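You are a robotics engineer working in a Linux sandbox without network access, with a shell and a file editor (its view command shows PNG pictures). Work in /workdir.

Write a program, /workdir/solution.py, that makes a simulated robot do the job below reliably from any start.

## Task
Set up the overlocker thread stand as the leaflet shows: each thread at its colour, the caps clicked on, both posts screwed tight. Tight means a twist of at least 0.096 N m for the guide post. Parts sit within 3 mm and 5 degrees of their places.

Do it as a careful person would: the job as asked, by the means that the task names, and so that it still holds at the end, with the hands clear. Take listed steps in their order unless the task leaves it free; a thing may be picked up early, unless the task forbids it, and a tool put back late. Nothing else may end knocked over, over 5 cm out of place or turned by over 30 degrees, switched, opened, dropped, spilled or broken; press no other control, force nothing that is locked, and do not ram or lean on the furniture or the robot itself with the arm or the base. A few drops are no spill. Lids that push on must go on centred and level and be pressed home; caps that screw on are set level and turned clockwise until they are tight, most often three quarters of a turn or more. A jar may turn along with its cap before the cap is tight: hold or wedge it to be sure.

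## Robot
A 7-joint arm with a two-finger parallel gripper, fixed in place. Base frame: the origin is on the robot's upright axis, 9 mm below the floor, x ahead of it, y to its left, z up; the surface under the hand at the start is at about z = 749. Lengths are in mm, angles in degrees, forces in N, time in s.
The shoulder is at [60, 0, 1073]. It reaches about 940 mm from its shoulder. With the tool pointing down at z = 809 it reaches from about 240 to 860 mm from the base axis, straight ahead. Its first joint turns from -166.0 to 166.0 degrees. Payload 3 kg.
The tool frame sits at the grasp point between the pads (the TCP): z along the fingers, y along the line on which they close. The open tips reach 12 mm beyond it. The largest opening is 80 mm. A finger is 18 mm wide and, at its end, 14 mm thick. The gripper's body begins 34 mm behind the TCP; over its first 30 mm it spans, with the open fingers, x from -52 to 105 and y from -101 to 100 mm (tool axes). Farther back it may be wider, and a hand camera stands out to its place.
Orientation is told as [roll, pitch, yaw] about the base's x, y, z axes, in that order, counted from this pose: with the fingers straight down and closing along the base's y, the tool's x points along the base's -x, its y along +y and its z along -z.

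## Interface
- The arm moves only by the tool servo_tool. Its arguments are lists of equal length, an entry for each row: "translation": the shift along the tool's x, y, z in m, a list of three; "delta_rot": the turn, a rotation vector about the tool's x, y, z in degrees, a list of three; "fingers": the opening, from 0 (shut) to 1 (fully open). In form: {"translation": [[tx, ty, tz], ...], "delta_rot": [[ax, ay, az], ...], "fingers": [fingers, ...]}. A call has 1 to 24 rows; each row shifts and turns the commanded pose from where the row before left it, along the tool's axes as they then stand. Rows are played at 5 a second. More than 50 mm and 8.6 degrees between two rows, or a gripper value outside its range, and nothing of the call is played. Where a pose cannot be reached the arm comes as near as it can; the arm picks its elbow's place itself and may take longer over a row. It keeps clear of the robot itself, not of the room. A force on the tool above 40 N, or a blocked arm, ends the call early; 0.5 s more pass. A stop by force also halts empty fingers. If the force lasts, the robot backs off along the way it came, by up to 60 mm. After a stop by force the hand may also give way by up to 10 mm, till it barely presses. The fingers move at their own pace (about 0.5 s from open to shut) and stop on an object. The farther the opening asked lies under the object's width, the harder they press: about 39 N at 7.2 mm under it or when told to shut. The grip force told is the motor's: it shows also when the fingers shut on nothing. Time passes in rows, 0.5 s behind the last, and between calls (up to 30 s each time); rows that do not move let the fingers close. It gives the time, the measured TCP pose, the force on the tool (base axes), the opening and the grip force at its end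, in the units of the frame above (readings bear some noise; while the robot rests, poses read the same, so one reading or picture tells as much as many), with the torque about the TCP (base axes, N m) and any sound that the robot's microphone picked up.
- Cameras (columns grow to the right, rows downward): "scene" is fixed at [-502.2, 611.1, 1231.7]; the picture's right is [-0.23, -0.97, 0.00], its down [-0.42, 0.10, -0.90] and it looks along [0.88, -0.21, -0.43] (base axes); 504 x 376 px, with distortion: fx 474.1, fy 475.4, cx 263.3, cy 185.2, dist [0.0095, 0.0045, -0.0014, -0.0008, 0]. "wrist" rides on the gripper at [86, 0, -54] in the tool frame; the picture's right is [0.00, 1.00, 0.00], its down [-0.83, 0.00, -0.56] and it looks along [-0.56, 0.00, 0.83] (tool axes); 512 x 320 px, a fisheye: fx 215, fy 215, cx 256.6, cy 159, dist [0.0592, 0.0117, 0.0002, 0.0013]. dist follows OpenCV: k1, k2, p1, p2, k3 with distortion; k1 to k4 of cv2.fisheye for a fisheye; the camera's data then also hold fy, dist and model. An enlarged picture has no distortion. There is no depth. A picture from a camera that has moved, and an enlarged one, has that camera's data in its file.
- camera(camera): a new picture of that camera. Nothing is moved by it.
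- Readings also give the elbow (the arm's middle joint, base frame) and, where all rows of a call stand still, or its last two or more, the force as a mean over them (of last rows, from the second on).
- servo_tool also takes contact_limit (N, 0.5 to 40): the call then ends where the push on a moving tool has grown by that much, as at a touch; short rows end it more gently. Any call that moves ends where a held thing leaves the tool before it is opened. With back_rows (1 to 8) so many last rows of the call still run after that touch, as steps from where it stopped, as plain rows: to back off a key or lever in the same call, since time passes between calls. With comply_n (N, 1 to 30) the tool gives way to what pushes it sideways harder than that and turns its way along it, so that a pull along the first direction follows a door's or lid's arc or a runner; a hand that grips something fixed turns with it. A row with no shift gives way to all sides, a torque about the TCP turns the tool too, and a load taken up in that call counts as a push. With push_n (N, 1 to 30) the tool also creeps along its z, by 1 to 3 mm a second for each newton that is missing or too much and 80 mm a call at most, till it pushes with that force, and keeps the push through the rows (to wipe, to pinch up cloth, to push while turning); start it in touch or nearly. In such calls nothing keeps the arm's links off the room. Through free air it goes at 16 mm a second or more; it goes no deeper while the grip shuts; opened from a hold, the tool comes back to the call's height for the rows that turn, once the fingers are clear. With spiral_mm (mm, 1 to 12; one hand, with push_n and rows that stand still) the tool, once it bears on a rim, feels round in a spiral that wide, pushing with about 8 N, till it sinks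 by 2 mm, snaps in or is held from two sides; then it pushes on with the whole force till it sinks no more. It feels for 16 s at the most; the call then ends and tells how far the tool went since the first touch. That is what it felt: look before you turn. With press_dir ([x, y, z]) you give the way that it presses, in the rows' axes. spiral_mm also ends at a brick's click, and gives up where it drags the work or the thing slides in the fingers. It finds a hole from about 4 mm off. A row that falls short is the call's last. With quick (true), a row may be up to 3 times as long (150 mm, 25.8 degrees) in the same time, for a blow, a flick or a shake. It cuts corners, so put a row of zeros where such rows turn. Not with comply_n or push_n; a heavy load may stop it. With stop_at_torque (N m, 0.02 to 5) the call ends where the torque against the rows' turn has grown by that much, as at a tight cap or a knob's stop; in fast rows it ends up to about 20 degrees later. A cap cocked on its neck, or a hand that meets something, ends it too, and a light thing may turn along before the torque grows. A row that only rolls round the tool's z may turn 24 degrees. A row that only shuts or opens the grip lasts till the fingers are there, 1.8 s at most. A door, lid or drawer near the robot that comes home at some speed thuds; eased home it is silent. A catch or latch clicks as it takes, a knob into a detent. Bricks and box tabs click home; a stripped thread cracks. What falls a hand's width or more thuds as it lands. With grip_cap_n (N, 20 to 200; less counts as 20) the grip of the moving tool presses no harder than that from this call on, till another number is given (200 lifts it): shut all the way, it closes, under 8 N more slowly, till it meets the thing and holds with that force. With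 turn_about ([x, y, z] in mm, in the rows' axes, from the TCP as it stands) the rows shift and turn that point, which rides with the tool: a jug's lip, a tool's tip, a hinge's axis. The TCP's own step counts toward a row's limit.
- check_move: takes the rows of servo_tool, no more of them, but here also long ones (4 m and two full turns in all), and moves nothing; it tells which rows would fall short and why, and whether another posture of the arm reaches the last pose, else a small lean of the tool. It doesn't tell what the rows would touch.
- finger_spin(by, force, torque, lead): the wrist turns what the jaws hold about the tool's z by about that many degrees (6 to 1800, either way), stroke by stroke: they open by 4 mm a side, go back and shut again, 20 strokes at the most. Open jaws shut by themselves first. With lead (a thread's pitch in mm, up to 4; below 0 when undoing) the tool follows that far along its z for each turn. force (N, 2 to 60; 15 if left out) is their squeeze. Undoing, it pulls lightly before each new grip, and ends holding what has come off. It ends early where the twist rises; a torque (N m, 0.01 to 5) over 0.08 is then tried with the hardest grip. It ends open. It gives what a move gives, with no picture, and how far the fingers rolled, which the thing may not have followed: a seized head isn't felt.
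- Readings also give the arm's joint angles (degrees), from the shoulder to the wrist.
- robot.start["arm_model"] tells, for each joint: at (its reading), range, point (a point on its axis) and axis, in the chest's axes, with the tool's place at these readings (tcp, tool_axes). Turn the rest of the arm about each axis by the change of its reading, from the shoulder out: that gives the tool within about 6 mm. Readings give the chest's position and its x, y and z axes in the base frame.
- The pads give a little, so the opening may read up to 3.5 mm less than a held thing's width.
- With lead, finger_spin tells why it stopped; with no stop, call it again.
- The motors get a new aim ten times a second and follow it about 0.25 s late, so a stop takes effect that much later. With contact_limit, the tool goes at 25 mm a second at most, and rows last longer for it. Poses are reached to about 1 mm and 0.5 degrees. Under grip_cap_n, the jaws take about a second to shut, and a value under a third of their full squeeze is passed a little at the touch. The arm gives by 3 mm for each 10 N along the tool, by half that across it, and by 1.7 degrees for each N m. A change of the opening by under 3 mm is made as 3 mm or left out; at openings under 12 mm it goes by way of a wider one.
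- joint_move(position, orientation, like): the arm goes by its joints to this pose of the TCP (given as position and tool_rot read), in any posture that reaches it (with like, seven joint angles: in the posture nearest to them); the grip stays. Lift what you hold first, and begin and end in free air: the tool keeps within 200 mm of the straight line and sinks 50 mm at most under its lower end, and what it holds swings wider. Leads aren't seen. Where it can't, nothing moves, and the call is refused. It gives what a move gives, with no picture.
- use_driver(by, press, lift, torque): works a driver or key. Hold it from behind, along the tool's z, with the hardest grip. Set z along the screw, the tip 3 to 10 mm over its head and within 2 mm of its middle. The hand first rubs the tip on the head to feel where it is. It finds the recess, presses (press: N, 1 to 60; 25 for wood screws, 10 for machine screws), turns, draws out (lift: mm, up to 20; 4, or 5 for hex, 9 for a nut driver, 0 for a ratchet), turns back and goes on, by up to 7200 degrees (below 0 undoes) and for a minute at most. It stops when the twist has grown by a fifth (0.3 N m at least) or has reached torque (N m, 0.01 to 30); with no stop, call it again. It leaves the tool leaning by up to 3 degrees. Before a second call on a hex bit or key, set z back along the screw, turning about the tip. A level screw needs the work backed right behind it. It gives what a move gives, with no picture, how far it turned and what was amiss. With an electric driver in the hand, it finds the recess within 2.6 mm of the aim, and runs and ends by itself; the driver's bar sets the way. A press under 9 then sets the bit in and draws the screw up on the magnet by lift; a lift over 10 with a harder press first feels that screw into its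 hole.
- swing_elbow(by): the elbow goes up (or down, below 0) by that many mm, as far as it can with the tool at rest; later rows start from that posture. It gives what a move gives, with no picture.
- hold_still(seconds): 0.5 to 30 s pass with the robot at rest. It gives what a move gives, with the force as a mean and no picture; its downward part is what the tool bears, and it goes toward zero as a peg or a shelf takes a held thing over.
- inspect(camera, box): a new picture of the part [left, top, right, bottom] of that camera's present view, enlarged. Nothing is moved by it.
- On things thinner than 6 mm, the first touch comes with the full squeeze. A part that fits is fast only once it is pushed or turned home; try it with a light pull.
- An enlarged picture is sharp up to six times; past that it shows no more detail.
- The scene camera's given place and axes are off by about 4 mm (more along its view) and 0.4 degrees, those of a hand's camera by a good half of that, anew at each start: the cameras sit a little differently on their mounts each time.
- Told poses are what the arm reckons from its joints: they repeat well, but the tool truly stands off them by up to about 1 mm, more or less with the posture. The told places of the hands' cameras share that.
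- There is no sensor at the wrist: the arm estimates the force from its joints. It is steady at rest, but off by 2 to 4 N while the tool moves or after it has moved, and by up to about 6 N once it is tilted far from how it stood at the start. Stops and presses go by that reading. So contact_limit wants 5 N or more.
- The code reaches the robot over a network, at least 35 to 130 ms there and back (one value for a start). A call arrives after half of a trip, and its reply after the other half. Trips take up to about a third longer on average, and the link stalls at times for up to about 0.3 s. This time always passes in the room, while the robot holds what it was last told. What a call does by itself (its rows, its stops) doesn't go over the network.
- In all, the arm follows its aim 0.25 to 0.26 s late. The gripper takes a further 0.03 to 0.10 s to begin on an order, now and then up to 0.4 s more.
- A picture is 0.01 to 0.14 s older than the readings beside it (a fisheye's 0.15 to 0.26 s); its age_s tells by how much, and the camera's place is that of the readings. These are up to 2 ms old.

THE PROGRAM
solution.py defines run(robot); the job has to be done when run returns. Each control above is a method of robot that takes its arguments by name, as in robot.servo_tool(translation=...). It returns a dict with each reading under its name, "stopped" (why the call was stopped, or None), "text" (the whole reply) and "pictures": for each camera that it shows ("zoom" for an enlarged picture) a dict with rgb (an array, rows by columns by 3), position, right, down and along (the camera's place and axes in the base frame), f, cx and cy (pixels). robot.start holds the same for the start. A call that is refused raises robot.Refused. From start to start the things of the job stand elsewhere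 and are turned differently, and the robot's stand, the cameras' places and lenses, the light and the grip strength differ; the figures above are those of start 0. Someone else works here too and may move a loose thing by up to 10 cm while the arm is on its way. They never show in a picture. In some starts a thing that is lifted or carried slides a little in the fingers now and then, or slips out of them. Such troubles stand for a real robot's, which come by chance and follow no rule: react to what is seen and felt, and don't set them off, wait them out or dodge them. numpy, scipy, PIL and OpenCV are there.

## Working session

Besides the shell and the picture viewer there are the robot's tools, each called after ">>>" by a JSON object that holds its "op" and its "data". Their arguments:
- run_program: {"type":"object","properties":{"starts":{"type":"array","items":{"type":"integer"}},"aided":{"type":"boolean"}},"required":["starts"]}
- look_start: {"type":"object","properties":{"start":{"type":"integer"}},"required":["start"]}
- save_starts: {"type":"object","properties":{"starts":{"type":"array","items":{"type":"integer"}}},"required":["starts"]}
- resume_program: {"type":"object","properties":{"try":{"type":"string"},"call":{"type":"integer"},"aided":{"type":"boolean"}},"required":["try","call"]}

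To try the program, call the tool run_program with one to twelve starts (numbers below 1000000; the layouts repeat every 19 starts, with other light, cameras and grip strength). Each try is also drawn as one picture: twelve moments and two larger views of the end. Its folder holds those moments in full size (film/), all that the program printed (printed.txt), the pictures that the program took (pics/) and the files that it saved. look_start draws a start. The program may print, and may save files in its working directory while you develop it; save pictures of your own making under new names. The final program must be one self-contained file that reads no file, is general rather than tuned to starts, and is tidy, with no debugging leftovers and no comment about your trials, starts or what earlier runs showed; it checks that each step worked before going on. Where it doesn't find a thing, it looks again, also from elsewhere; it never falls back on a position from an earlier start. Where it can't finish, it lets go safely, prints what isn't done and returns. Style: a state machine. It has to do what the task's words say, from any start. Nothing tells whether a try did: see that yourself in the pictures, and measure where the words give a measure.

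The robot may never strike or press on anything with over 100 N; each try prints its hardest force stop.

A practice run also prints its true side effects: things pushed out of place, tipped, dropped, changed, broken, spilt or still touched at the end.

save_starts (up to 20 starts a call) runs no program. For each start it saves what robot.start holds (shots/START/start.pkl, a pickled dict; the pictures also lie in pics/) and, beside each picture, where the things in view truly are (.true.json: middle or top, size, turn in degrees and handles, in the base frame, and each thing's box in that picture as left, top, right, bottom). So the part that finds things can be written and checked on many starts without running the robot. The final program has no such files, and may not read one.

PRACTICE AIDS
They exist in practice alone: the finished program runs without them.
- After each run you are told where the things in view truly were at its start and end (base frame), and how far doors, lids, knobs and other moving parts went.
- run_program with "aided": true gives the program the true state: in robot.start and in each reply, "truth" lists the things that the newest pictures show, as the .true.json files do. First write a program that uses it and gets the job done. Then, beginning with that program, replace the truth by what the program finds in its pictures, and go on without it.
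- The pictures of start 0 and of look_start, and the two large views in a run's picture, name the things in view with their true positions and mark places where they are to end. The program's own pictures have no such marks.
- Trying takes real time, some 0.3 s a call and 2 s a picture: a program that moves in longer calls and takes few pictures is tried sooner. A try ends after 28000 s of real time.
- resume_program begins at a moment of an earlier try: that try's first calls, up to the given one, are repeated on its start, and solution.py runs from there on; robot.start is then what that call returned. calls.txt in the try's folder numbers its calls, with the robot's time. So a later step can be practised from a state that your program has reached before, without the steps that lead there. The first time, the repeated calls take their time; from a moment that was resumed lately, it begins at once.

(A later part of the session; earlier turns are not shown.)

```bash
        if self.grasp and arm.gap < 0.5 * self.grasp.width:
            part.pose, self.grasp = arm.pose @ self.grasp.held, None
            part.lose()
        if not self.grasp:
            arm.grip(max(arm.opening, arm.gap + 7))
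        arm.move(at_height(arm.pose, max(height_of(arm.pose), world.table + 260)), pace=15)
        if self.grasp:
            return self.carry if self.seat and part.setbacks % 3 else self.set_down
        arm.opening = WIDE
        return self.choose if world.spots else self.find_foot

    def review(self):
        """Looks the finished stand over and goes back to whatever is out of place."""
        world, views = self.world, []
        self.reviews += 1
        for tool in self.viewpoints(FOOT, shift(40 * EZ) @ world.foot, [], (330, 390), 3):
            self.travel(tool)
            views.append(self.arm.inspect())
        self.track_foot(views)
        for seat in sum(world.steps[1:], []):
            rise = world.rise_on(seat, views)
            seat.done = self.reviews > 1 or rise is not None and rise < 2.5
        return None if all(seat.done for seat in world.seats) else self.choose

    def leave(self):
        """Puts down what the hand still holds, lifts it clear and reports."""
        arm = self.arm
        try:
            if self.grasp:
                self.travel(shift(30 * EZ) @ self.origin)
                arm.probe(self.origin)
                self.let_go()
            arm.move(at_height(arm.pose, max(height_of(arm.pose), self.world.table + SURVEY_HEIGHT)))
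        except (Setback, self.robot.Refused) as trouble:
            print(f"The hand could not be drawn clear: {trouble}")
        undone = [seat.kind.name for seat in self.world.seats if not seat.done]
        print("Not done: " + ", ".join(undone) if undone else "The thread stand is set up.")


def run(robot):
    Job(robot).run()
EOF
python3 - <<'EOF'
exec(open('/workdir/dev/sub.py').read())
sub('b_parts.py','WIDE = 80.0\n','WIDE, FINGERTIP = 80.0, 12.0\n')
sub('b_parts.py','COLOURS =','TABLE_ABOUT = 749.0\nCOLOURS =')
sub('b_parts.py','(9, half + 14, 9.5)','(9, half + 14, FINGERTIP)')
EOF
cat > dev/wrap.py <<'EOF'


# ======== development logging
import pickle,time,builtins,traceback
np.set_printoptions(suppress=True,precision=1,linewidth=200)
_F=open('trace.txt','w');_N=[0];_T0=time.time();_J=[]
def _log(*a): builtins.print(*a,file=_F,flush=True)
def print(*a): _log('!!',*a);builtins.print(str(a[0])[:70])
def _wrap(cls,name,after=None,before=None):
    f=getattr(cls,name)
    def g(self,*a,**k):
        if before: before(self,*a,**k)
        r=f(self,*a,**k)
        if after: after(self,r,*a,**k)
        return r
    g.__name__=name;setattr(cls,name,g)
def _ps(p): return 'None' if p is None else f'{p[:3,3]} t{angle(p[:3,2],EZ):.1f}'
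def _snapshot(j):
    w=j.world
    return dict(foot=w.foot,table=w.table,leaflet=w.leaflet,clutter=w.clutter,spots=w.spots,mount=j.arm.mount,parts=[(p.pose,w.seats.index(p.seat) if p.seat else None) for p in w.parts],seats=[(s.fast,s.done) for s in w.seats],part=w.parts.index(j.part) if j.part else None,seat=w.seats.index(j.seat) if j.seat else None,grasp=tuple(j.grasp) if j.grasp else None,tool=j.arm.pose,call=_N[0])
_S=open('states.pkl','wb');_V=open('views.pkl','wb')
for _n in 'find_foot calibrate survey search refind_foot choose look pick make_room set_down carry insert verify press screw recover review leave'.split():
    _wrap(Job,_n,before=lambda j,_n=_n:(_log(f'{_n.upper()} c{_N[0]} t{j.arm.t:.0f} r{time.time()-_T0:.0f}',j.part.kind.name if j.part else '',j.world.seats.index(j.seat) if j.seat else '',[p.kind.name for p in j.world.lost()] if _n=='search' else ''),pickle.dump((_n,_snapshot(j)),_S),_S.flush()))
_wrap(Arm,'read',after=lambda a,r,reply:(setattr(a,'t',reply['time']),reply.get('heard') and _log('   heard',reply['heard'])))
_wrap(Arm,'inspect',after=lambda a,v,*x,**k:(pickle.dump((_N[0],{k:x for k,x in v.__dict__.items() if k not in('cache','rgb')}),_V),_V.flush()))
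_wrap(Arm,'probe',after=lambda a,r,p,*x,**k:_log('   probe',r,'left',(a.pose-p)[:3,3],'F',a.force))
_wrap(Arm,'spin',after=lambda a,r,*x,**k:_log('   spin',r,a.pose[:3,3],a.force))
_wrap(Job,'close_on',before=lambda j,m:_log('   grasp',_ps(j.part.pose),f'cost {m.cost:.0f} pitch {m.grasp.pitch} w {m.grasp.width:.1f}',j.model.split(m.tool)),after=lambda j,r,m:_log('   gap',j.arm.gap,j.grasp.held[:3,3]))
_wrap(Job,'track_held',after=lambda j,r:_log(f'   held s{max(_SUP[-5:][-2:]):.2f} moved {r:.1f}',j.grasp.held[:3,3],j.grasp.held[:3,2]*57.3,j.arm.gap))
_wrap(Job,'track_foot',before=lambda j,*a:_J.append(j.world.foot),after=lambda j,r,*a:_log(f'   foot s{_SUP[-1]:.2f}',(j.world.foot-_J[-1])[:3,3],f'{rotvec(inv(_J[-1])@j.world.foot)[2]:.2f}'))
_wrap(World,'rise_on',after=lambda w,r,s,v:_log(f'   rise {s.kind.name} s{_SUP[-1]:.2f}',r if r is None else round(r,1),_ps(inv(w.foot@s.local)@_LP[0])))
_wrap(Part,'lose',before=lambda p:_log('   LOSE',p.kind.name,_ps(p.pose),np.array(_SUP[-4:])*100))
def _tr(j,r,*a,**k):
    q=j.model.solve([j.arm.pose])[0][0]
    if np.abs(q-j.arm.joints)[4:].max()>25: _log('   POSTURE',j.arm.joints,q)
_wrap(Job,'travel',after=_tr)
_SUP=[];_LP=[0];_support=support
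def support(sh,p,*a,**k): _SUP.append(_support(sh,p,*a,**k));_LP[0]=p;return _SUP[-1]
_detect=detect
def detect(kind,*a,**k):
    r=_detect(kind,*a,**k);_log('   detect',kind.name,a[-1],[f'{s:.2f} '+_ps(p) for s,p in r]);return r
class _R:
    def __init__(s,r): s.r=r;s.start=r.start;s.Refused=r.Refused
    def __getattr__(s,n):
        def f(**k): _N[0]+=1;return getattr(s.r,n)(**k)
        return f
def run(robot):
    pickle.dump(robot.start,open('start.pkl','wb'))
    try: Job(_R(robot)).run()
    except Exception: _log(traceback.format_exc());raise
EOF
cat > dev/build.sh <<'EOF'
cd /workdir; cat src/[a-h]_*.py "$@" > solution.py; python3 -c "import runpy,os;os.chdir('/tmp');runpy.run_path('/workdir/solution.py')"
EOF
sh dev/build.sh dev/wrap.py; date
```

```text
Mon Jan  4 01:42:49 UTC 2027
```

>>> {"op": "run_program", "data": {"starts": [0,23,26]}}

```text
start 0: the program crashed; ended at 957 s after 533 calls; force stops 0; side effects: none; picture: runs/014_start0/film.png
truly, at the start (base frame, mm): thread stand foot middle [347.0, 439.0, 814.0], turned 59.0 degrees; grey centring cone middle [590.0, 183.0, 773.0], turned -163.0 degrees; overlocker cone middle [147.0, 758.0, 802.0], turned -178.0 degrees; grey centring cone middle [604.0, 339.0, 770.0], turned -129.0 degrees; overlocker cone middle [230.0, 703.0, 802.0], turned 110.0 degrees; grey centring cone middle [694.0, 81.0, 773.0], turned -68.0 degrees; overlocker cone middle [271.0, 623.0, 802.0], turned -41.0 degrees; grey centring cone middle [536.0, 305.0, 767.0], turned 41.0 degrees; overlocker cone middle [136.0, 611.0, 802.0], turned 135.0 degrees; thread guide bar middle [565.0, 107.0, 768.0], turned -43.0 degrees; white spindle cap middle [25.0, 614.0, 764.0], turned 125.0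 degrees; white spindle cap middle [72.0, 540.0, 764.0], turned 34.0 degrees; white spindle cap middle [110.0, 499.0, 764.0], turned -176.0 degrees; white spindle cap middle [215.0, 546.0, 764.0], turned -12.0 degrees; guide post middle [658.0, 277.0, 851.0], turned -43.0 degrees; guide post middle [731.0, 208.0, 851.0], turned -43.0 degrees
truly, at the end (base frame, mm): thread stand foot middle [347.0, 439.0, 814.0], turned 59.0 degrees; overlocker cone middle [300.0, 351.0, 814.0], turned 89.0 degrees; overlocker cone middle [333.0, 409.0, 814.0], turned 25.0 degrees; overlocker cone middle [369.0, 466.0, 814.0], turned -48.0 degrees; overlocker cone middle [402.0, 522.0, 814.0], turned 126.0 degrees; thread guide bar middle [565.0, 107.0, 768.0], turned -43.0 degrees; white spindle cap middle [334.0, 408.0, 873.0], turned 105.0 degrees; white spindle cap middle [300.0, 352.0, 873.0], turned -176.0 degrees; white spindle cap middle [402.0, 522.0, 873.0], turned -96.0 degrees; white spindle cap middle [368.0, 465.0, 873.0], turned -104.0 degrees; guide post middle [274.0, 406.0, 864.0], turned -42.0 degrees; guide post middle [731.0, 208.0, 851.0], turned -43.0 degrees; parts board middle [165.0, 609.0, 758.0], turned -41.0 degrees; leaflet middle [585.0, 660.0, 881.0], turned -43.0 degrees
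carry: stopped in row 3: the held thing left the tool; the commanded p
Traceback (most recent call last):
  File "solution.py", line 1923, in run
    try: Job(_R(robot)).run()
         ~~~~~~~~~~~~~~~~~~^^
  File "solution.py", line 1366, in run
    state = state()
  File "solution.py", line 1887, in g
    r=f(self,*a,**k)
  File "solution.py", line 1818, in screw
    reached = [float(twist) for twist in re.findall(r"([\d.]+) N m", stopped)]
                                         ^^
NameError: name 're' is not defined. Did you forget to import 're'?

start 23: the program ran to its end; ended at 698 s after 389 calls; force stops 0; side effects: none; picture: runs/014_start23/film.png
truly, at the start (base frame, mm): thread stand foot middle [400.0, 393.0, 798.0], turned 17.0 degrees; grey centring cone middle [547.0, 324.0, 755.0], turned -54.0 degrees; overlocker cone middle [236.0, 729.0, 787.0], turned 139.0 degrees; grey centring cone middle [595.0, 154.0, 757.0], turned -172.0 degrees; overlocker cone middle [287.0, 572.0, 787.0], turned -175.0 degrees; grey centring cone middle [713.0, 151.0, 757.0], turned 21.0 degrees; overlocker cone middle [324.0, 676.0, 787.0], turned 134.0 degrees; grey centring cone middle [612.0, 350.0, 757.0], turned -64.0 degrees; overlocker cone middle [58.0, 717.0, 757.0], turned -128.0 degrees; thread guide bar middle [521.0, 124.0, 753.0], turned -48.0 degrees; white spindle cap middle [70.0, 629.0, 747.0], turned 149.0 degrees; white spindle cap middle [130.0, 567.0, 749.0], turned -133.0 degrees; white spindle cap middle [237.0, 630.0, 749.0], turned 49.0 degrees; white spindle cap middle [204.0, 520.0, 749.0], turned -122.0 degrees; guide post middle [628.0, 286.0, 835.0], turned -48.0 degrees; guide post middle [694.0,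 211.0, 835.0], turned -48.0 degrees
truly, at the end (base frame, mm): thread stand foot middle [400.0, 393.0, 798.0], turned 17.0 degrees; overlocker cone middle [307.0, 362.0, 799.0], turned -77.0 degrees; overlocker cone middle [369.0, 378.0, 799.0], turned 160.0 degrees; overlocker cone middle [434.0, 399.0, 799.0], turned 168.0 degrees; grey centring cone middle [496.0, 417.0, 769.0], turned 140.0 degrees; overlocker cone middle [679.0, -58.0, 757.0], turned -5.0 degrees; thread guide bar middle [521.0, 124.0, 753.0], turned -48.0 degrees; white spindle cap middle [70.0, 629.0, 747.0], turned 149.0 degrees; white spindle cap middle [130.0, 567.0, 749.0], turned -133.0 degrees; white spindle cap middle [237.0, 630.0, 749.0], turned 49.0 degrees; white spindle cap middle [204.0, 520.0, 749.0], turned -122.0 degrees; guide post middle [628.0, 286.0, 835.0], turned -48.0 degrees; guide post middle [694.0, 211.0, 835.0], turned -48.0 degrees; parts board middle [598.0, 192.0, 744.0], turned -48.0 degrees
pick: stopped in row 13: the arm was blocked (hand on something outsid
recover: stopped in row 4: the arm was blocked; the commanded pose is 
pick: stopped in row 13: the arm was blocked; the commanded pose is no
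pick: stopped in row 13: the arm was blocked (hand on something outsid
recover: stopped in row 3: the arm was blocked; the commanded pose is 
recover: stopped in row 3: the arm was blocked; the commanded pose is 
pick: stopped in row 13: the arm was blocked; the commanded pose is no
pick: stopped in row 13: the arm was blocked (hand on something outsid
pick: stopped in row 13: the arm was blocked (hand on something outsid
pick: stopped in row 14: the arm was blocked (hand on something outsid
pick: stopped in row 13: the arm was blocked; the commanded pose is no
recover: stopped in row 6: the arm was blocked; the commanded pose is 
Stopping: too many attempts failed.
Not done: blue thread, cap, cap, cap, cap, guide post, guide post, gui

start 26: the program crashed; ended at 1055 s after 574 calls; force stops 1, the hardest at 40 N; side effects: none; picture: runs/014_start26/film.png
truly, at the start (base frame, mm): thread stand foot middle [513.0, 303.0, 805.0], turned -171.0 degrees; grey centring cone middle [769.0, 146.0, 764.0], turned 158.0 degrees; overlocker cone middle [364.0, 684.0, 794.0], turned -77.0 degrees; grey centring cone middle [842.0, 29.0, 762.0], turned 97.0 degrees; overlocker cone middle [328.0, 426.0, 794.0], turned -12.0 degrees; grey centring cone middle [659.0, 225.0, 762.0], turned -64.0 degrees; overlocker cone middle [441.0, 537.0, 794.0], turned -55.0 degrees; grey centring cone middle [640.0, 157.0, 764.0], turned -81.0 degrees; overlocker cone middle [197.0, 692.0, 764.0], turned -139.0 degrees; thread guide bar middle [595.0, 12.0, 760.0], turned -53.0 degrees; white spindle cap middle [210.0, 570.0, 756.0], turned -55.0 degrees; white spindle cap middle [221.0, 522.0, 756.0], turned -180.0 degrees; white spindle cap middle [383.0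, 564.0, 756.0], turned 38.0 degrees; white spindle cap middle [385.0, 480.0, 756.0], turned -122.0 degrees; guide post middle [716.0, 164.0, 842.0], turned -53.0 degrees; guide post middle [775.0, 84.0, 842.0], turned -53.0 degrees
truly, at the end (base frame, mm): thread stand foot middle [513.0, 303.0, 805.0], turned -172.0 degrees; overlocker cone middle [611.0, 322.0, 806.0], turned -11.0 degrees; overlocker cone middle [545.0, 313.0, 806.0], turned 34.0 degrees; overlocker cone middle [480.0, 303.0, 806.0], turned -54.0 degrees; overlocker cone middle [415.0, 293.0, 806.0], turned 135.0 degrees; thread guide bar middle [595.0, 12.0, 760.0], turned -53.0 degrees; white spindle cap middle [479.0, 303.0, 864.0], turned -142.0 degrees; white spindle cap middle [545.0, 313.0, 864.0], turned -176.0 degrees; white spindle cap middle [414.0, 294.0, 864.0], turned -96.0 degrees; white spindle cap middle [610.0, 322.0, 864.0], turned 125.0 degrees; guide post middle [659.0, -171.0, 837.0], turned 41.0 degrees; guide post middle [585.0, 267.0, 855.0], turned -25.0 degrees; parts board middle [677.0, 73.0, 751.0], turned -53.0 degrees; leaflet middle [716.0, 531.0, 873.0], turned -48.0 degrees; parts board middle [334.0, 551.0, 749.0], turned -55.0 degrees
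pick: the centring cone is not where it was
Traceback (most recent call last):
  File "solution.py", line 1923, in run
    try: Job(_R(robot)).run()
         ~~~~~~~~~~~~~~~~~~^^
  File "solution.py", line 1366, in run
    state = state()
  File "solution.py", line 1887, in g
    r=f(self,*a,**k)
  File "solution.py", line 1818, in screw
    reached = [float(twist) for twist in re.findall(r"([\d.]+) N m", stopped)]
                                         ^^
NameError: name 're' is not defined. Did you forget to import 're'?
```

```bash
cd /workdir && wc -l src/*.py && cat src/a_geom.py src/b_parts.py
```

```text
  190 src/a_geom.py
   62 src/b_parts.py
  280 src/c_vision.py
  313 src/d_search.py
  176 src/e_arm.py
  197 src/f_room.py
  114 src/g_world.py
  542 src/h_job.py
 1874 total
"""Sets up an overlocker thread stand: centring cones, threads, caps, posts, guide bar.

Parts are found by fitting their outlines to enlarged pictures of the wrist camera.
Poses are 4 x 4 matrices in the base frame; lengths are in mm, angles in degrees.
"""
import collections
import itertools

import cv2
import numpy as np
from scipy.optimize import least_squares
from scipy.spatial import cKDTree
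from scipy.spatial.transform import Rotation

# ---------------------------------------------------------------- geometry

EX, EY, EZ = np.eye(3)
norm = np.linalg.norm
inv = np.linalg.inv


def unit(v):
    return v / np.maximum(norm(v, axis=-1, keepdims=True), 1e-9)


def rot(vector):
    return Rotation.from_rotvec(np.asarray(vector, float), degrees=True).as_matrix()


def rotvec(matrix):
    return Rotation.from_matrix(matrix[:3, :3]).as_rotvec(degrees=True)


def frame(axes=None, origin=(0, 0, 0)):
    pose = np.eye(4)
    if axes is not None:
        pose[:3, :3] = axes[:3, :3]
    pose[:3, 3] = origin
    return pose


def shift(vector):
    return frame(None, vector)


def turn(vector):
    return frame(rot(vector))


def apply(pose, points):
    return np.asarray(points, float) @ pose[:3, :3].T + pose[:3, 3]


def angle(a, b):
    return np.degrees(np.arccos(np.clip(unit(a) @ unit(b), -1, 1)))


def bearing(v):
    return np.degrees(np.arctan2(v[1], v[0]))


def heading(degrees):
    a = np.radians(degrees)
    return np.stack([np.cos(a), np.sin(a), np.zeros_like(a)], -1)


def swing(a, b):
    """The smallest rotation that takes direction a to direction b."""
    axis = np.cross(a, b)
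    return rot(unit(axis if norm(axis) > 1e-9 else EX) * angle(a, b))


def blend(a, b, t):
    axes = a[:3, :3] @ rot(t * rotvec(inv(a) @ b))
    return frame(axes, (1 - t) * a[:3, 3] + t * b[:3, 3])


def height_of(pose):
    return pose[2, 3]


def at_height(pose, height):
    return shift((height - height_of(pose)) * EZ) @ pose


def box_skin(boxes, spacing):
    """Points on the faces of boxes, each given by two corners."""
    skins = []
    for low, high in np.array(boxes, float):
        ticks = [np.linspace(a, b, int(np.ceil((b - a) / spacing)) + 1) for a, b in zip(low, high)]
        points = np.stack(np.meshgrid(*ticks), -1).reshape(-1, 3)
        skins.append(points[((points == low) | (points == high)).any(1)])
    return np.vstack(skins)


def grid(half, step, first=EX, second=EY):
    ticks = step * np.arange(-int(half / step), int(half / step) + 1)
    return (ticks[:, None, None] * first + ticks[:, None] * second).reshape(-1, 3)


# ---------------------------------------------------------------- shapes


class Lathe:
    """A solid of revolution about z from (radius, height) pairs; one pair makes a flat ring.

    The pairs listed in rings show as edges, those in faint only from close by.
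    """

    def __init__(self, profile, at=(0, 0), rings=None, count=32, faint=()):
        self.r, self.z = np.array(profile, float).T
        self.at = np.array([at[0], at[1], 0.0])
        self.rings = range(len(profile)) if rings is None else rings
        self.count, self.faint = count, faint

    def edges(self, eye):
        eye = eye - self.at
        round_ = heading(bearing(eye) + (np.arange(self.count) + 0.5) * 360 / self.count)
        for i in (*self.rings, *(self.faint if norm(eye) < 300 else ())):
            yield self.at + self.r[i] * round_ + self.z[i] * EZ, round_[:, [1, 0, 2]] * [-1, 1, 0]
        for r, z, dr, dz in zip(self.r, self.z, np.diff(self.r), np.diff(self.z)):
            if dz < 5:
                continue
            cos = (r + dr / dz * (eye[2] - z)) / max(norm(eye[:2]), 1e-6)
            t = np.linspace(0.08, 0.92, int(np.clip(round(dz / 3), 3, 16)))[:, None]
            for side in (-1, 1) if abs(cos) < 1 else ():
                out = heading(bearing(eye) + side * np.degrees(np.arccos(cos)))
                yield (self.at + (r + t * dr) * out + (z + t * dz) * EZ,
                       np.tile(unit(dr * out + dz * EZ), (len(t), 1)))

    def holds(self, points, grow):
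        z = points[..., 2]
        radius = np.hypot(points[..., 0] - self.at[0], points[..., 1] - self.at[1])
        return ((z > self.z[0] - grow) & (z < self.z[-1] + grow)
                & (radius < np.interp(z, self.z, self.r) + grow))

    def skin(self):
        for z in np.linspace(self.z[0], self.z[-1], int(np.ptp(self.z) / 4) + 2):
            r = np.interp(z, self.z, self.r)
            yield self.at + z * EZ + r * heading(np.linspace(0, 360, int(1.6 * r) + 3, endpoint=False))


class Block:
    """A box between two corners."""

    def __init__(self, low, high, drawn=True):
        self.box = np.array([low, high], float)
        self.drawn = drawn

    def lines(self, spacing):
        for axis, a, b in itertools.product(range(3), (0, 1), (0, 1)):
            low, high = self.box[:, axis]
            count = int((high - low) / spacing) + 3
            points = np.empty((count, 3))
            points[:, axis] = low + (high - low) * (np.arange(count) + 0.5) / count
            points[:, axis - 1], points[:, axis - 2] = self.box[a, axis - 1], self.box[b, axis - 2]
            yield points, np.tile(np.eye(3)[axis], (count, 1))

    def edges(self, eye):
        return self.lines(9) if self.drawn else ()

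    def holds(self, points, grow):
        return ((points > self.box[0] - grow) & (points < self.box[1] + grow)).all(-1)

    def skin(self):
        yield box_skin([self.box], 4)


class Shape:
    """A rigid thing made of solids."""

    RAY = np.array([0.6, 1.2, 2, 3, 4.5, 6.5, 9, 12, 16, 21, 27, 35, 45, 60, 80, 110, 150])

    def __init__(self, *solids):
        self.solids = solids
        self.skin = np.vstack([points for solid in solids for points in solid.skin()])
        self.height = self.skin[:, 2].max()
        self.middle = self.height / 2 * EZ
        self.reach = norm(self.skin - self.middle, axis=1).max()

    def holds(self, points, grow):
        return np.any([solid.holds(points, grow) for solid in self.solids], 0)

    def outline(self, eye):
        """Points and tangents of the edges seen from eye, all in the thing's own frame."""
        edges = [edge for solid in self.solids for edge in solid.edges(eye)]
        points, tangents = (np.vstack(column) for column in zip(*edges))
        rays = points[:, None] + self.RAY[:, None] * unit(eye - points)[:, None]
        seen = ~self.holds(rays, -0.03).any(1)
        return points[seen], tangents[seen]


# ---------------------------------------------------------------- the kit

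TABLE_ABOUT = 749.0
COLOURS = ("yellow", "green", "red", "blue")
SPINDLE_X = 66.0 * (np.arange(4) - 1.5)
STUD_X = (-66.0, 66.0)
DOT_Y, STUD_Y = -42.0, 51.0
PLATE, SPINDLE, CAP_SEAT, STUD, POST_SHOULDER = 18.0, 112.0, 96.3, 12.0, 180.0

# The foot's frame lies on top of its plate, in the middle of the row of spindles.
FOOT = Shape(
    *[Lathe([(8.7, 0)], (x, DOT_Y), count=24) for x in SPINDLE_X],
    *[Lathe([(2.92, 0), (2.92, 110), (1.5, SPINDLE)], (x, 0), [2], 8) for x in SPINDLE_X],
    *[Lathe([(2.94, 0), (2.94, 11), (2, STUD)], (x, STUD_Y), [0, 2], 10) for x in STUD_X],
    Block((-138, -57, -PLATE), (138, 67, -0.1), drawn=False))
CENTRING = Shape(Lathe([(15.4, 0), (10.95, 36)]),
                 Lathe([(3.35, 36)], count=12), Lathe([(3.6, 0)], count=12))
THREAD = Shape(
    Lathe([(23.5, 5), (26.9, 10.5), (21.2, 83.4), (17.95, 88.1)], rings=[0, 1, 3]),
    Lathe([(19, 0), (19, 5)], rings=[0], count=16),
    Lathe([(9.9, 88.1), (9.8, 95)], count=24), Lathe([(7.57, 95)], count=16))
CAP = Shape(Lathe([(12.9, 0), (13.93, 1), (13.93, 17), (11.95, 19)], rings=[1, 2], faint=[3]),
            Lathe([(3.5, 0)], count=12))
POST = Shape(
    Lathe([(7.93, 0), (7.93, 50), (7.93, 145.3)], rings=[0], count=16),
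    Lathe([(8.5, 145.3), (8.5, POST_SHOULDER)], count=16),
    Lathe([(2.93, POST_SHOULDER), (2.93, 190.5), (1.5, 192)], rings=[2], count=8))
BAR = Shape(
    Block((-108, -9, 0), (108, 9, 11)),
    *[Lathe([(3.55, 11)], (x, 0), count=16) for x in STUD_X],
    *[Lathe([(7.26, 4), (7.26, 7.2)], (x, -STUD_Y), count=16) for x in SPINDLE_X],
    *[Lathe([(3.75, 7.2)], (x, -STUD_Y), count=8) for x in SPINDLE_X],
    *[Block((x - 1, -44, 4.5), (x + 1, -9, 6.5), drawn=False) for x in SPINDLE_X])
# The leaflet's z is the normal of its printed face and its y runs up that face.
LEAFLET = Shape(Block((-235, 0, -8), (235, 315, 0)))

# ---------------------------------------------------------------- the hand

DOWN = np.diag([-1.0, 1.0, -1.0])
MOUNT = frame(np.array([[0, 1, 0], [-0.82667, 0, -0.56269], [-0.56269, 0, 0.82667]]).T,
              (85.2, 0.4, -54.2))
WIDE, FINGERTIP = 80.0, 12.0
HAND_BODY = [
    ((-20, -103, -105), (20, 103, -36)), ((-31, -40, -105), (31, 40, -85)),
    ((-53, -47, -99), (-30, 47, -55)), ((20, -7, -102), (55, 7, -76)),
    ((55, -7, -90), (80, 7, -62)), ((72, -14, -84), (110, 14, -45)),
    ((-46, -46, -210), (46, 46, -100)), ((0, -85, -145), (85, 0, -98)),
    ((-10, 40, -125), (10, 112, -80))]


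def finger_boxes(gap):
    half = gap / 2
    one = np.array([((-9, half, -9), (9, half + 14, FINGERTIP)),
                    ((-10, half + 8, -18), (10, half + 21, -7)),
                    ((-11, half + 13, -38), (11, half + 27, -16))])
    return np.vstack([one, np.sort(one * [1, -1, 1], axis=1)])


def hand_boxes(gap):
    return np.vstack([finger_boxes(gap), HAND_BODY])
```

```bash
cd /workdir && cat src/e_arm.py src/f_room.py
```

```text
# ---------------------------------------------------------------- the arm


class Setback(Exception):
    """A step did not work out; the job looks again and retries."""


class Kinematics:
    """The arm's joint model, to tell which poses it reaches with the elbow up."""

    def __init__(self, start):
        model = start["arm_model"]
        chest = frame(np.array(start["chest axes"]).T, start["chest position"])
        self.at = np.array(model["at"])
        self.low, self.high = np.array(model["range"]).T
        self.points = apply(chest, model["point"])
        self.axes = unit(np.array(model["axis"]) @ chest[:3, :3].T)
        self.tool = chest @ frame(np.array(model["tool_axes"]).T, model["tcp"])
        self.shoulder = self.points[0]

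    def forward(self, joints):
        """Tool poses, joint places and joint axes for rows of joint angles."""
        chain = np.tile(np.eye(4), (len(joints), 1, 1))
        points, axes = [], []
        for point, axis, change in zip(self.points, self.axes, (joints - self.at).T):
            points.append(chain[:, :3, :3] @ point + chain[:, :3, 3])
            axes.append(chain[:, :3, :3] @ axis)
            link = np.tile(np.eye(4), (len(joints), 1, 1))
            link[:, :3, :3] = rot(change[:, None] * axis)
            link[:, :3, 3] = point - link[:, :3, :3] @ point
            chain = chain @ link
        return chain @ self.tool, np.stack(points, 1), np.stack(axes, 1)

    def outward(self, point):
        return bearing(point - self.shoulder)

    def split(self, pose):
        """The tool's lean and spin as the arm sees them; spin breaks where the wrist ends."""
        axes = rot(-self.outward(pose[:3, 3]) * EZ) @ pose[:3, :3]
        lean = swing(-EZ, axes[:, 2])
        spin = bearing((lean.T @ axes @ DOWN)[:, 0])
        return rotvec(lean), (spin + 135) % 360 - 135

    def join(self, position, lean, spin):
        axes = rot(self.outward(position) * EZ) @ rot(lean) @ rot(spin * EZ) @ DOWN
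        return frame(axes, position)

    def between(self, a, b, fractions):
        """Poses on a straight way from a to b that keeps the wrist within its range."""
        ends = [(pose[:3, 3], *self.split(pose)) for pose in (a, b)]
        return [self.join(*((1 - t) * u + t * v for u, v in zip(*ends))) for t in fractions]

    def solve(self, poses):
        """Joint angles, places and axes, and the degrees left to the nearest limit, by pose."""
        poses = np.array(poses)
        joints = np.array([(self.outward(pose[:3, 3]), 25, 0, 105, 0, 50, -self.split(pose)[1])
                           for pose in poses])
        ease = np.array([1, 1, 0.15, 1, 1, 1, 1])
        for _ in range(25):
            tools, points, axes = self.forward(joints)
            twist = poses[:, :3, :3] @ tools[:, :3, :3].transpose(0, 2, 1)
            error = np.hstack([(poses - tools)[:, :3, 3] / 300,
                               Rotation.from_matrix(twist).as_rotvec()])
            columns = np.concatenate([np.cross(axes, tools[:, None, :3, 3] - points) / 300, axes], 2)
            columns *= ease[:, None]
            system = columns.transpose(0, 2, 1) @ columns + 2e-4 * np.eye(6)
            change = np.degrees(columns @ np.linalg.solve(system, error[..., None]))[..., 0] * ease
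            change /= np.maximum(np.abs(change).max(1, keepdims=True) / 20, 1)
            joints = np.clip(joints + change, self.low, self.high)
        left = np.minimum(joints - self.low, self.high - joints).min(1)
        left = np.minimum(left, np.minimum(joints[:, 3] - 30, 45 - np.abs(joints[:, 2])))
        return joints, points, axes, np.where(norm(error, axis=1) < 0.003, left, -1)


class Arm:
    """Moves the tool to poses and takes pictures."""

    def __init__(self, robot):
        self.robot = robot
        self.model = Kinematics(robot.start)
        self.mount = MOUNT
        self.lens = View(robot.start["pictures"]["wrist"], WIDE, MOUNT)
        self.opening = WIDE
        self.heard = ""
        self.read(robot.start)

    def read(self, reply):
        axes = Rotation.from_euler("xyz", reply["tool_rot"], degrees=True).as_matrix() @ DOWN
        self.pose = frame(axes, reply["position"])
        self.gap = reply["finger_gap"]
        self.force = np.array(reply["force"])
        self.joints = np.array(reply["joint angles"])
        self.heard += str(reply.get("heard", ""))
        return reply

    def play(self, poses, **options):
        """Runs the tool through poses, one a row; tells why it was stopped, if it was."""
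        steps = [inv(a) @ b for a, b in zip([self.pose] + poses, poses)]
        for first in range(0, len(steps), 24):
            rows = steps[first:first + 24]
            reply = self.read(self.robot.servo_tool(
                translation=[(row[:3, 3] / 1000).round(7).tolist() for row in rows],
                delta_rot=[rotvec(row).round(4).tolist() for row in rows],
                fingers=[self.opening / WIDE] * len(rows), **options))
            if reply["stopped"]:
                return reply["stopped"]
        return None

    def line(self, a, b, pace):
        """Rows from a to b that start and end gently."""
        samples = self.model.between(a, b, np.linspace(0, 1, 13))
        turned = 12 * max(norm(rotvec(inv(u) @ v)) for u, v in zip(samples, samples[1:]))
        count = int(np.ceil(max(norm((b - a)[:3, 3]) / pace, turned / 8, 1e-6)))
        lengths = np.ones(1) if count < 2 else np.array([0.5, *[1] * (count - 1), 0.5])
        return self.model.between(a, b, np.cumsum(lengths) / lengths.sum())

    def move(self, *way, pace=40, rest=0):
        """Goes through free air by the given poses, then rests for some rows."""
        poses = [pose for a, b in zip((self.pose, *way), way) for pose in self.line(a, b, pace)]
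        stopped = self.play(poses + [poses[-1]] * rest)
        if stopped:
            raise Setback(stopped)
        if norm((way[-1] - self.pose)[:3, 3]) > 8 or norm(rotvec(inv(way[-1]) @ self.pose)) > 4:
            raise Setback("the arm fell short")

    def probe(self, pose, limit=7, pace=5):
        """Goes slowly to a pose and tells whether something stopped the tool on the way."""
        stopped = self.play(self.line(self.pose, pose, pace), contact_limit=limit)
        if stopped and "left the tool" in stopped:
            raise Setback(stopped)
        return bool(stopped)

    def nudge(self, offset):
        """Shifts the arm's aim, whether or not the tool can follow."""
        return self.play([shift(offset) @ self.pose] * 3)

    def grip(self, opening, rows=3):
        self.opening = float(np.clip(opening, 0, WIDE))
        self.play([self.pose] * rows)

    def spin(self, by, **options):
        """Turns what lies between the fingers; tells how far they rolled and why they stopped."""
        reply = self.read(self.robot.finger_spin(by=by, force=20, **options))
        self.opening = min(self.gap, WIDE)
        return reply.get("fingers rolled", 0), reply["stopped"] or ""

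    def straighten(self):
        """Brings the joints back to the posture that the plans count on."""
        joints, _, _, left = self.model.solve([self.pose])
        if left[0] > 0 and np.abs(joints[0] - self.joints)[4:].max() > 30:
            turned = Rotation.from_matrix(self.pose[:3, :3] @ DOWN).as_euler("xyz", degrees=True)
            self.read(self.robot.joint_move(position=self.pose[:3, 3].tolist(),
                                            orientation=turned.tolist(), like=joints[0].tolist()))

    def inspect(self, box=(140, 0, 372, 232)):
        """An enlarged picture; by default of all that lies ahead of the fingers."""
        reply = self.robot.inspect(camera="wrist", box=[int(edge) for edge in box])
        return View(reply["pictures"]["zoom"], self.gap, self.mount)

    def zoom(self, points, margin=6):
        """An enlarged picture that takes in the given points."""
        self.lens.tool = self.pose
        self.lens.remount(self.mount)
        pixels = self.lens.project(np.asarray(points))
        size = np.array(self.lens.rgb.shape[1::-1])
        low = np.clip(pixels.min(0) - margin, (70, 0), size - (90, 20))
        high = np.clip(pixels.max(0) + margin, low + 20, size - (70, 0))
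        middle, half = (low + high) / 2, np.clip((high - low) / 2, 38, 150)
        return self.inspect([*np.maximum(middle - half, 0), *np.minimum(middle + half, size)])

    def viewpoint(self, point, distance, spin, off=24, tip=0):
        """A tool pose, tipped about its y, that sees a point off degrees beside the tool's z."""
        axes = rot((self.model.outward(point) + spin) * EZ) @ DOWN @ rot(tip * EY)
        return frame(axes, point - axes @ (distance * rot(-off * EY)[:, 2] + self.mount[:3, 3]))


# ---------------------------------------------------------------- the room


def find_leaflet(cloud, table):
    """The leaflet's pose from the largest steep plane in a point cloud, or None."""
    points = cloud[cloud[:, 2] > table + 20]
    if len(points) < 100:
        return None
    a, b, c = points[np.random.default_rng(0).integers(len(points), size=(3, 1500))]
    normals = unit(np.cross(b - a, c - a))
    near = np.abs(points @ normals.T - (normals * a).sum(1)) < 4
    points = points[near[:, (near.sum(0) * (np.abs(np.abs(normals[:, 2]) - 0.5) < 0.1)).argmax()]]
    points = points[norm(points - np.median(points, 0), axis=1) < 290]
    if len(points) < 100:
        return None
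    middle = points.mean(0)
    normal = np.linalg.svd(points - middle, full_matrices=False)[2][2]
    normal *= np.sign(normal[2])
    across = unit(np.cross(EZ, normal))
    up = np.cross(normal, across)
    middle += across * np.percentile((points - middle) @ across, (1, 99)).mean()
    return frame(np.array([across, up, normal]).T, middle + up * (table - middle[2]) / up[2])


def find_clutter(cloud, table, things):
    """Points of things on the table other than the given (shape, pose) pairs, thickened."""
    points = cloud[(cloud[:, 2] > table + 25) & (cloud[:, 2] < table + 300)]
    known = cKDTree(np.vstack([apply(pose, shape.skin) for shape, pose in things])[:, :2])
    points = points[known.query(points[:, :2])[0] > 30]
    if len(points):
        points = points[cKDTree(points).query(points, 5)[0][:, -1] < 25]
    return (points[:, None] + grid(8, 4)).reshape(-1, 3)


def find_spots(views, table, things, cell=4.0):
    """Bare places of the table, as points and the free radius about each."""
    places = grid(1100, cell) + (table + 2) * EZ
    side = int(np.sqrt(len(places)))
    seen, plain = np.zeros((2, len(places)))
    for view in views:
        slope = np.hypot(*(norm(g, axis=2) for g in view.gradients(2.0)))
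        shown = view.shows(places)
        seen += shown
        plain += shown & view.pick(cv2.dilate(slope, np.ones((5, 5))) < 9, view.project(places))
    bare = ((plain > 0.6 * seen) & (seen > 1)).reshape(side, side).astype(np.uint8)
    room = cell * cv2.distanceTransform(bare, cv2.DIST_L2, 5)
    patches = cv2.connectedComponents((room > 14).astype(np.uint8))[1]
    corners = np.array([apply(pose, shape.middle)[1::-1] for shape, pose in things]) / cell
    among = cv2.fillConvexPoly(np.zeros_like(bare), cv2.convexHull(np.int32(corners + side // 2)), 1)
    free = (np.isin(patches, patches[among > 0]) & (room > 25)
            & (cell * cv2.distanceTransform(1 - among, cv2.DIST_L2, 5) < 220))
    free[np.arange(side) % 4 > 0] = free[:, np.arange(side) % 4 > 0] = False
    return places[free.ravel()] - 2 * EZ, room[free]


class Relief:
    """A height map of things, to tell whether something can come down among them."""

    CELL = 1.0

    def __init__(self, points):
        self.corner = points[:, :2].min(0) - 40
        cells = self.cells(points)
        self.maps = {0: np.zeros(cells.max(0) + int(40 / self.CELL), np.float32)}
        np.maximum.at(self.maps[0], tuple(cells.T), points[:, 2])

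    def cells(self, points):
        return np.rint((points[..., :2] - self.corner) / self.CELL).astype(int)

    def depth(self, points, margin):
        """How far sets of points (..., n, 3) must rise to keep a margin from everything."""
        if margin not in self.maps:
            size = 2 * int(round(margin / self.CELL)) + 1
            disc = cv2.getStructuringElement(cv2.MORPH_ELLIPSE, (size, size))
            self.maps[margin] = cv2.dilate(self.maps[0], disc) + margin
        heights = self.maps[margin]
        x, y = np.moveaxis(np.clip(self.cells(points), 0, np.array(heights.shape) - 1), -1, 0)
        return (heights[x, y] - points[..., 2]).max(-1)


BODY_SKIN = box_skin(HAND_BODY, 9)
BALL = np.vstack([np.cos(dip) * heading(np.arange(0, 360, 15)) - np.sin(dip) * EZ
                  for dip in np.radians((0, 25, 45, 60, 75))])
Move = collections.namedtuple("Move", "cost tool grasp goal")
NO_MOVE = Move(np.inf, None, None, None)


def cheapest(moves):
    return min(moves, key=lambda move: move.cost, default=NO_MOVE)


def spread_out(poses, points):
    poses = np.array(poses)
    return points @ poses[:, :3, :3].transpose(0, 2, 1) + poses[:, None, :3, 3]


class Planner:
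    """Rates tool poses by their clearance, lean and distance from the arm's limits."""

    def __init__(self, model, table, obstacles):
        self.model, self.table = model, table
        self.relief = Relief(obstacles)

    def links(self, tools):
        """Points on the wrist and forearm for each tool pose, and the room left in the joints."""
        _, places, axes, left = self.model.solve(tools)
        elbow, wrist, hinge = places[:, 3], places[:, 5], axes[:, 5]
        centres = [wrist, places[:, 6], wrist + 70 * hinge, wrist - 70 * hinge,
                   *(wrist + t * (elbow - wrist) for t in (0.2, 0.4, 0.6))]
        return np.hstack([centre[:, None] + 58 * BALL for centre in centres]), left

    def crowding(self, points, margins):
        cost = np.zeros(len(points))
        for margin, price in zip(margins[::-1], (4, 10, 25, np.inf)):
            cost[self.relief.depth(points, margin) > 0] = price
        return cost

    def costs(self, tools, gap, floor):
        """The cost of each tool pose with the fingers gap apart and above a floor."""
        tools = np.array(tools)
        lean = np.degrees(np.arccos(np.clip(-tools[:, 2, 2], -1, 1)))
        roll = np.degrees(np.arcsin(np.clip(np.abs(tools[:, 2, 1]), 0, 1)))
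        cost = np.where((lean < 62) & (roll < 30), 0.25 * lean + lean ** 2 / 150 + 0.4 * roll, np.inf)
        for skin, lowest, margins in ((box_skin(finger_boxes(gap), 4), floor, (1, 3, 6, 10)),
                                      (BODY_SKIN, self.table + 15, (4, 8, 14, 22))):
            left = np.isfinite(cost)
            points = spread_out(tools[left], skin)
            cost[left] += np.where(points[..., 2].min(1) < lowest, np.inf,
                                   self.crowding(points, margins))
        left = np.isfinite(cost)
        if left.any():
            points, room = self.links(np.vstack([tools[left], shift(110 * EZ) @ tools[left]]))
            points, room = points[:left.sum()], room.reshape(2, -1).min(0)
            fits = (room > 3) & (points[..., 2].min(1) > self.table + 25)
            cost[left] += np.where(fits, 0.7 * np.maximum(25 - room, 0), np.inf)
            cost[left] += self.crowding(points, (8, 10, 14, 22))
        return cost

    def best_turn(self, kind, pose, grasp, slack, floor):
        """The cheapest way to hold a part at a pose with a grasp, over its equal turns."""
        if len(kind.turns) > 1:
            pose = pose @ turn(bearing(pose[2, :2]) * EZ)
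        goals = [pose @ turn(a * EZ) for a in kind.turns]
        tools = np.array(goals) @ inv(grasp.held)
        costs = self.costs(tools, grasp.width + slack, floor) + grasp.cost
        return Move(costs.min(), tools[costs.argmin()], grasp, goals[costs.argmin()])

    def picks(self, kind, pose, steepest=180):
        """The possible ways to take a part, cheapest first."""
        floor = apply(pose, kind.shape.skin)[:, 2].min() + 0.8 - (8 if kind.shape is BAR else 0)
        tilt = angle(pose[:3, 2], EZ)
        moves = [self.best_turn(kind, pose, grasp, 8, max(floor, self.table + 0.8))
                 for grasp in kind.grasps()
                 if abs(abs(grasp.pitch) - tilt) < 62 and abs(grasp.pitch) <= steepest]
        return sorted((move for move in moves if move.cost < np.inf), key=lambda move: move.cost)

    def onto_seat(self, kind, seat, grasp):
        """The best way to hold a part with a grasp where it is let go over its seat."""
        return self.best_turn(kind, shift(kind.drop * EZ) @ seat, grasp, 6, self.table + PLATE)

    def onto_table(self, kind, grasp, spots, tip, busy):
        """The best way to lay a part down, tipped by an angle, so that it is easy to take."""
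        places, room = spots
        skin = apply(resting(kind.shape, np.zeros(3), tip, 0), kind.shape.skin)
        radius = norm(skin[:, :2], axis=1).max()
        disc = grid(1, 0.05)
        disc = disc[norm(disc, axis=1) <= 1]
        price = np.abs(norm((places - self.model.shoulder)[:, :2], axis=1) - 620) / 12
        price += np.where(room < 0.7 * radius, np.inf, 0.5 * np.maximum(radius + 20 - room, 0))
        price += 0.4 * np.maximum(skin[:, 2].max() - cKDTree(busy[:, :2]).query(places[:, :2])[0], 0)
        for reach, height, cost in ((radius + 12, 8, np.inf), (radius + 50, 45, 20), (200, 110, 8)):
            price[self.relief.depth(places[:, None] + reach * disc + height * EZ, 8) > 0] += cost
        moves = []
        for _ in range(6):
            if not np.isfinite(price).any() or len(moves) > 5:
                break
            place, extra = places[price.argmin()], price.min()
            price[norm(places - place, axis=1) < 45] = np.inf
            for side in (180, 150, 210, 120, 240, 90, 270) if tip or len(kind.turns) == 1 else (0,):
                goal = resting(kind.shape, place, tip, self.model.outward(place) + side)
                move = self.best_turn(kind, goal, grasp, 10, self.table + 0.3)
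                if move.cost < np.inf:
                    after = resting(kind.shape, place, min(tip, kind.lying), bearing(goal[:3, 1]) - 90)
                    onward = cheapest(self.picks(kind, after, 60 if tip else 0)).cost
                    if onward < np.inf:
                        moves.append(move._replace(cost=move.cost + extra + onward))
        return cheapest(moves)

    def crossing(self, way, skin, floor):
        """The lowest height at which the tool can follow a way with the points that it carries."""
        points = spread_out(way, skin)
        rise = np.maximum(self.relief.depth(points, 22), floor - points[..., 2].min(1))
        links, room = self.links(way)
        rise = np.maximum(rise, np.where(room > 0, self.relief.depth(links, 22), rise))
        return max(height_of(pose) + up for pose, up in zip(way, rise))
```

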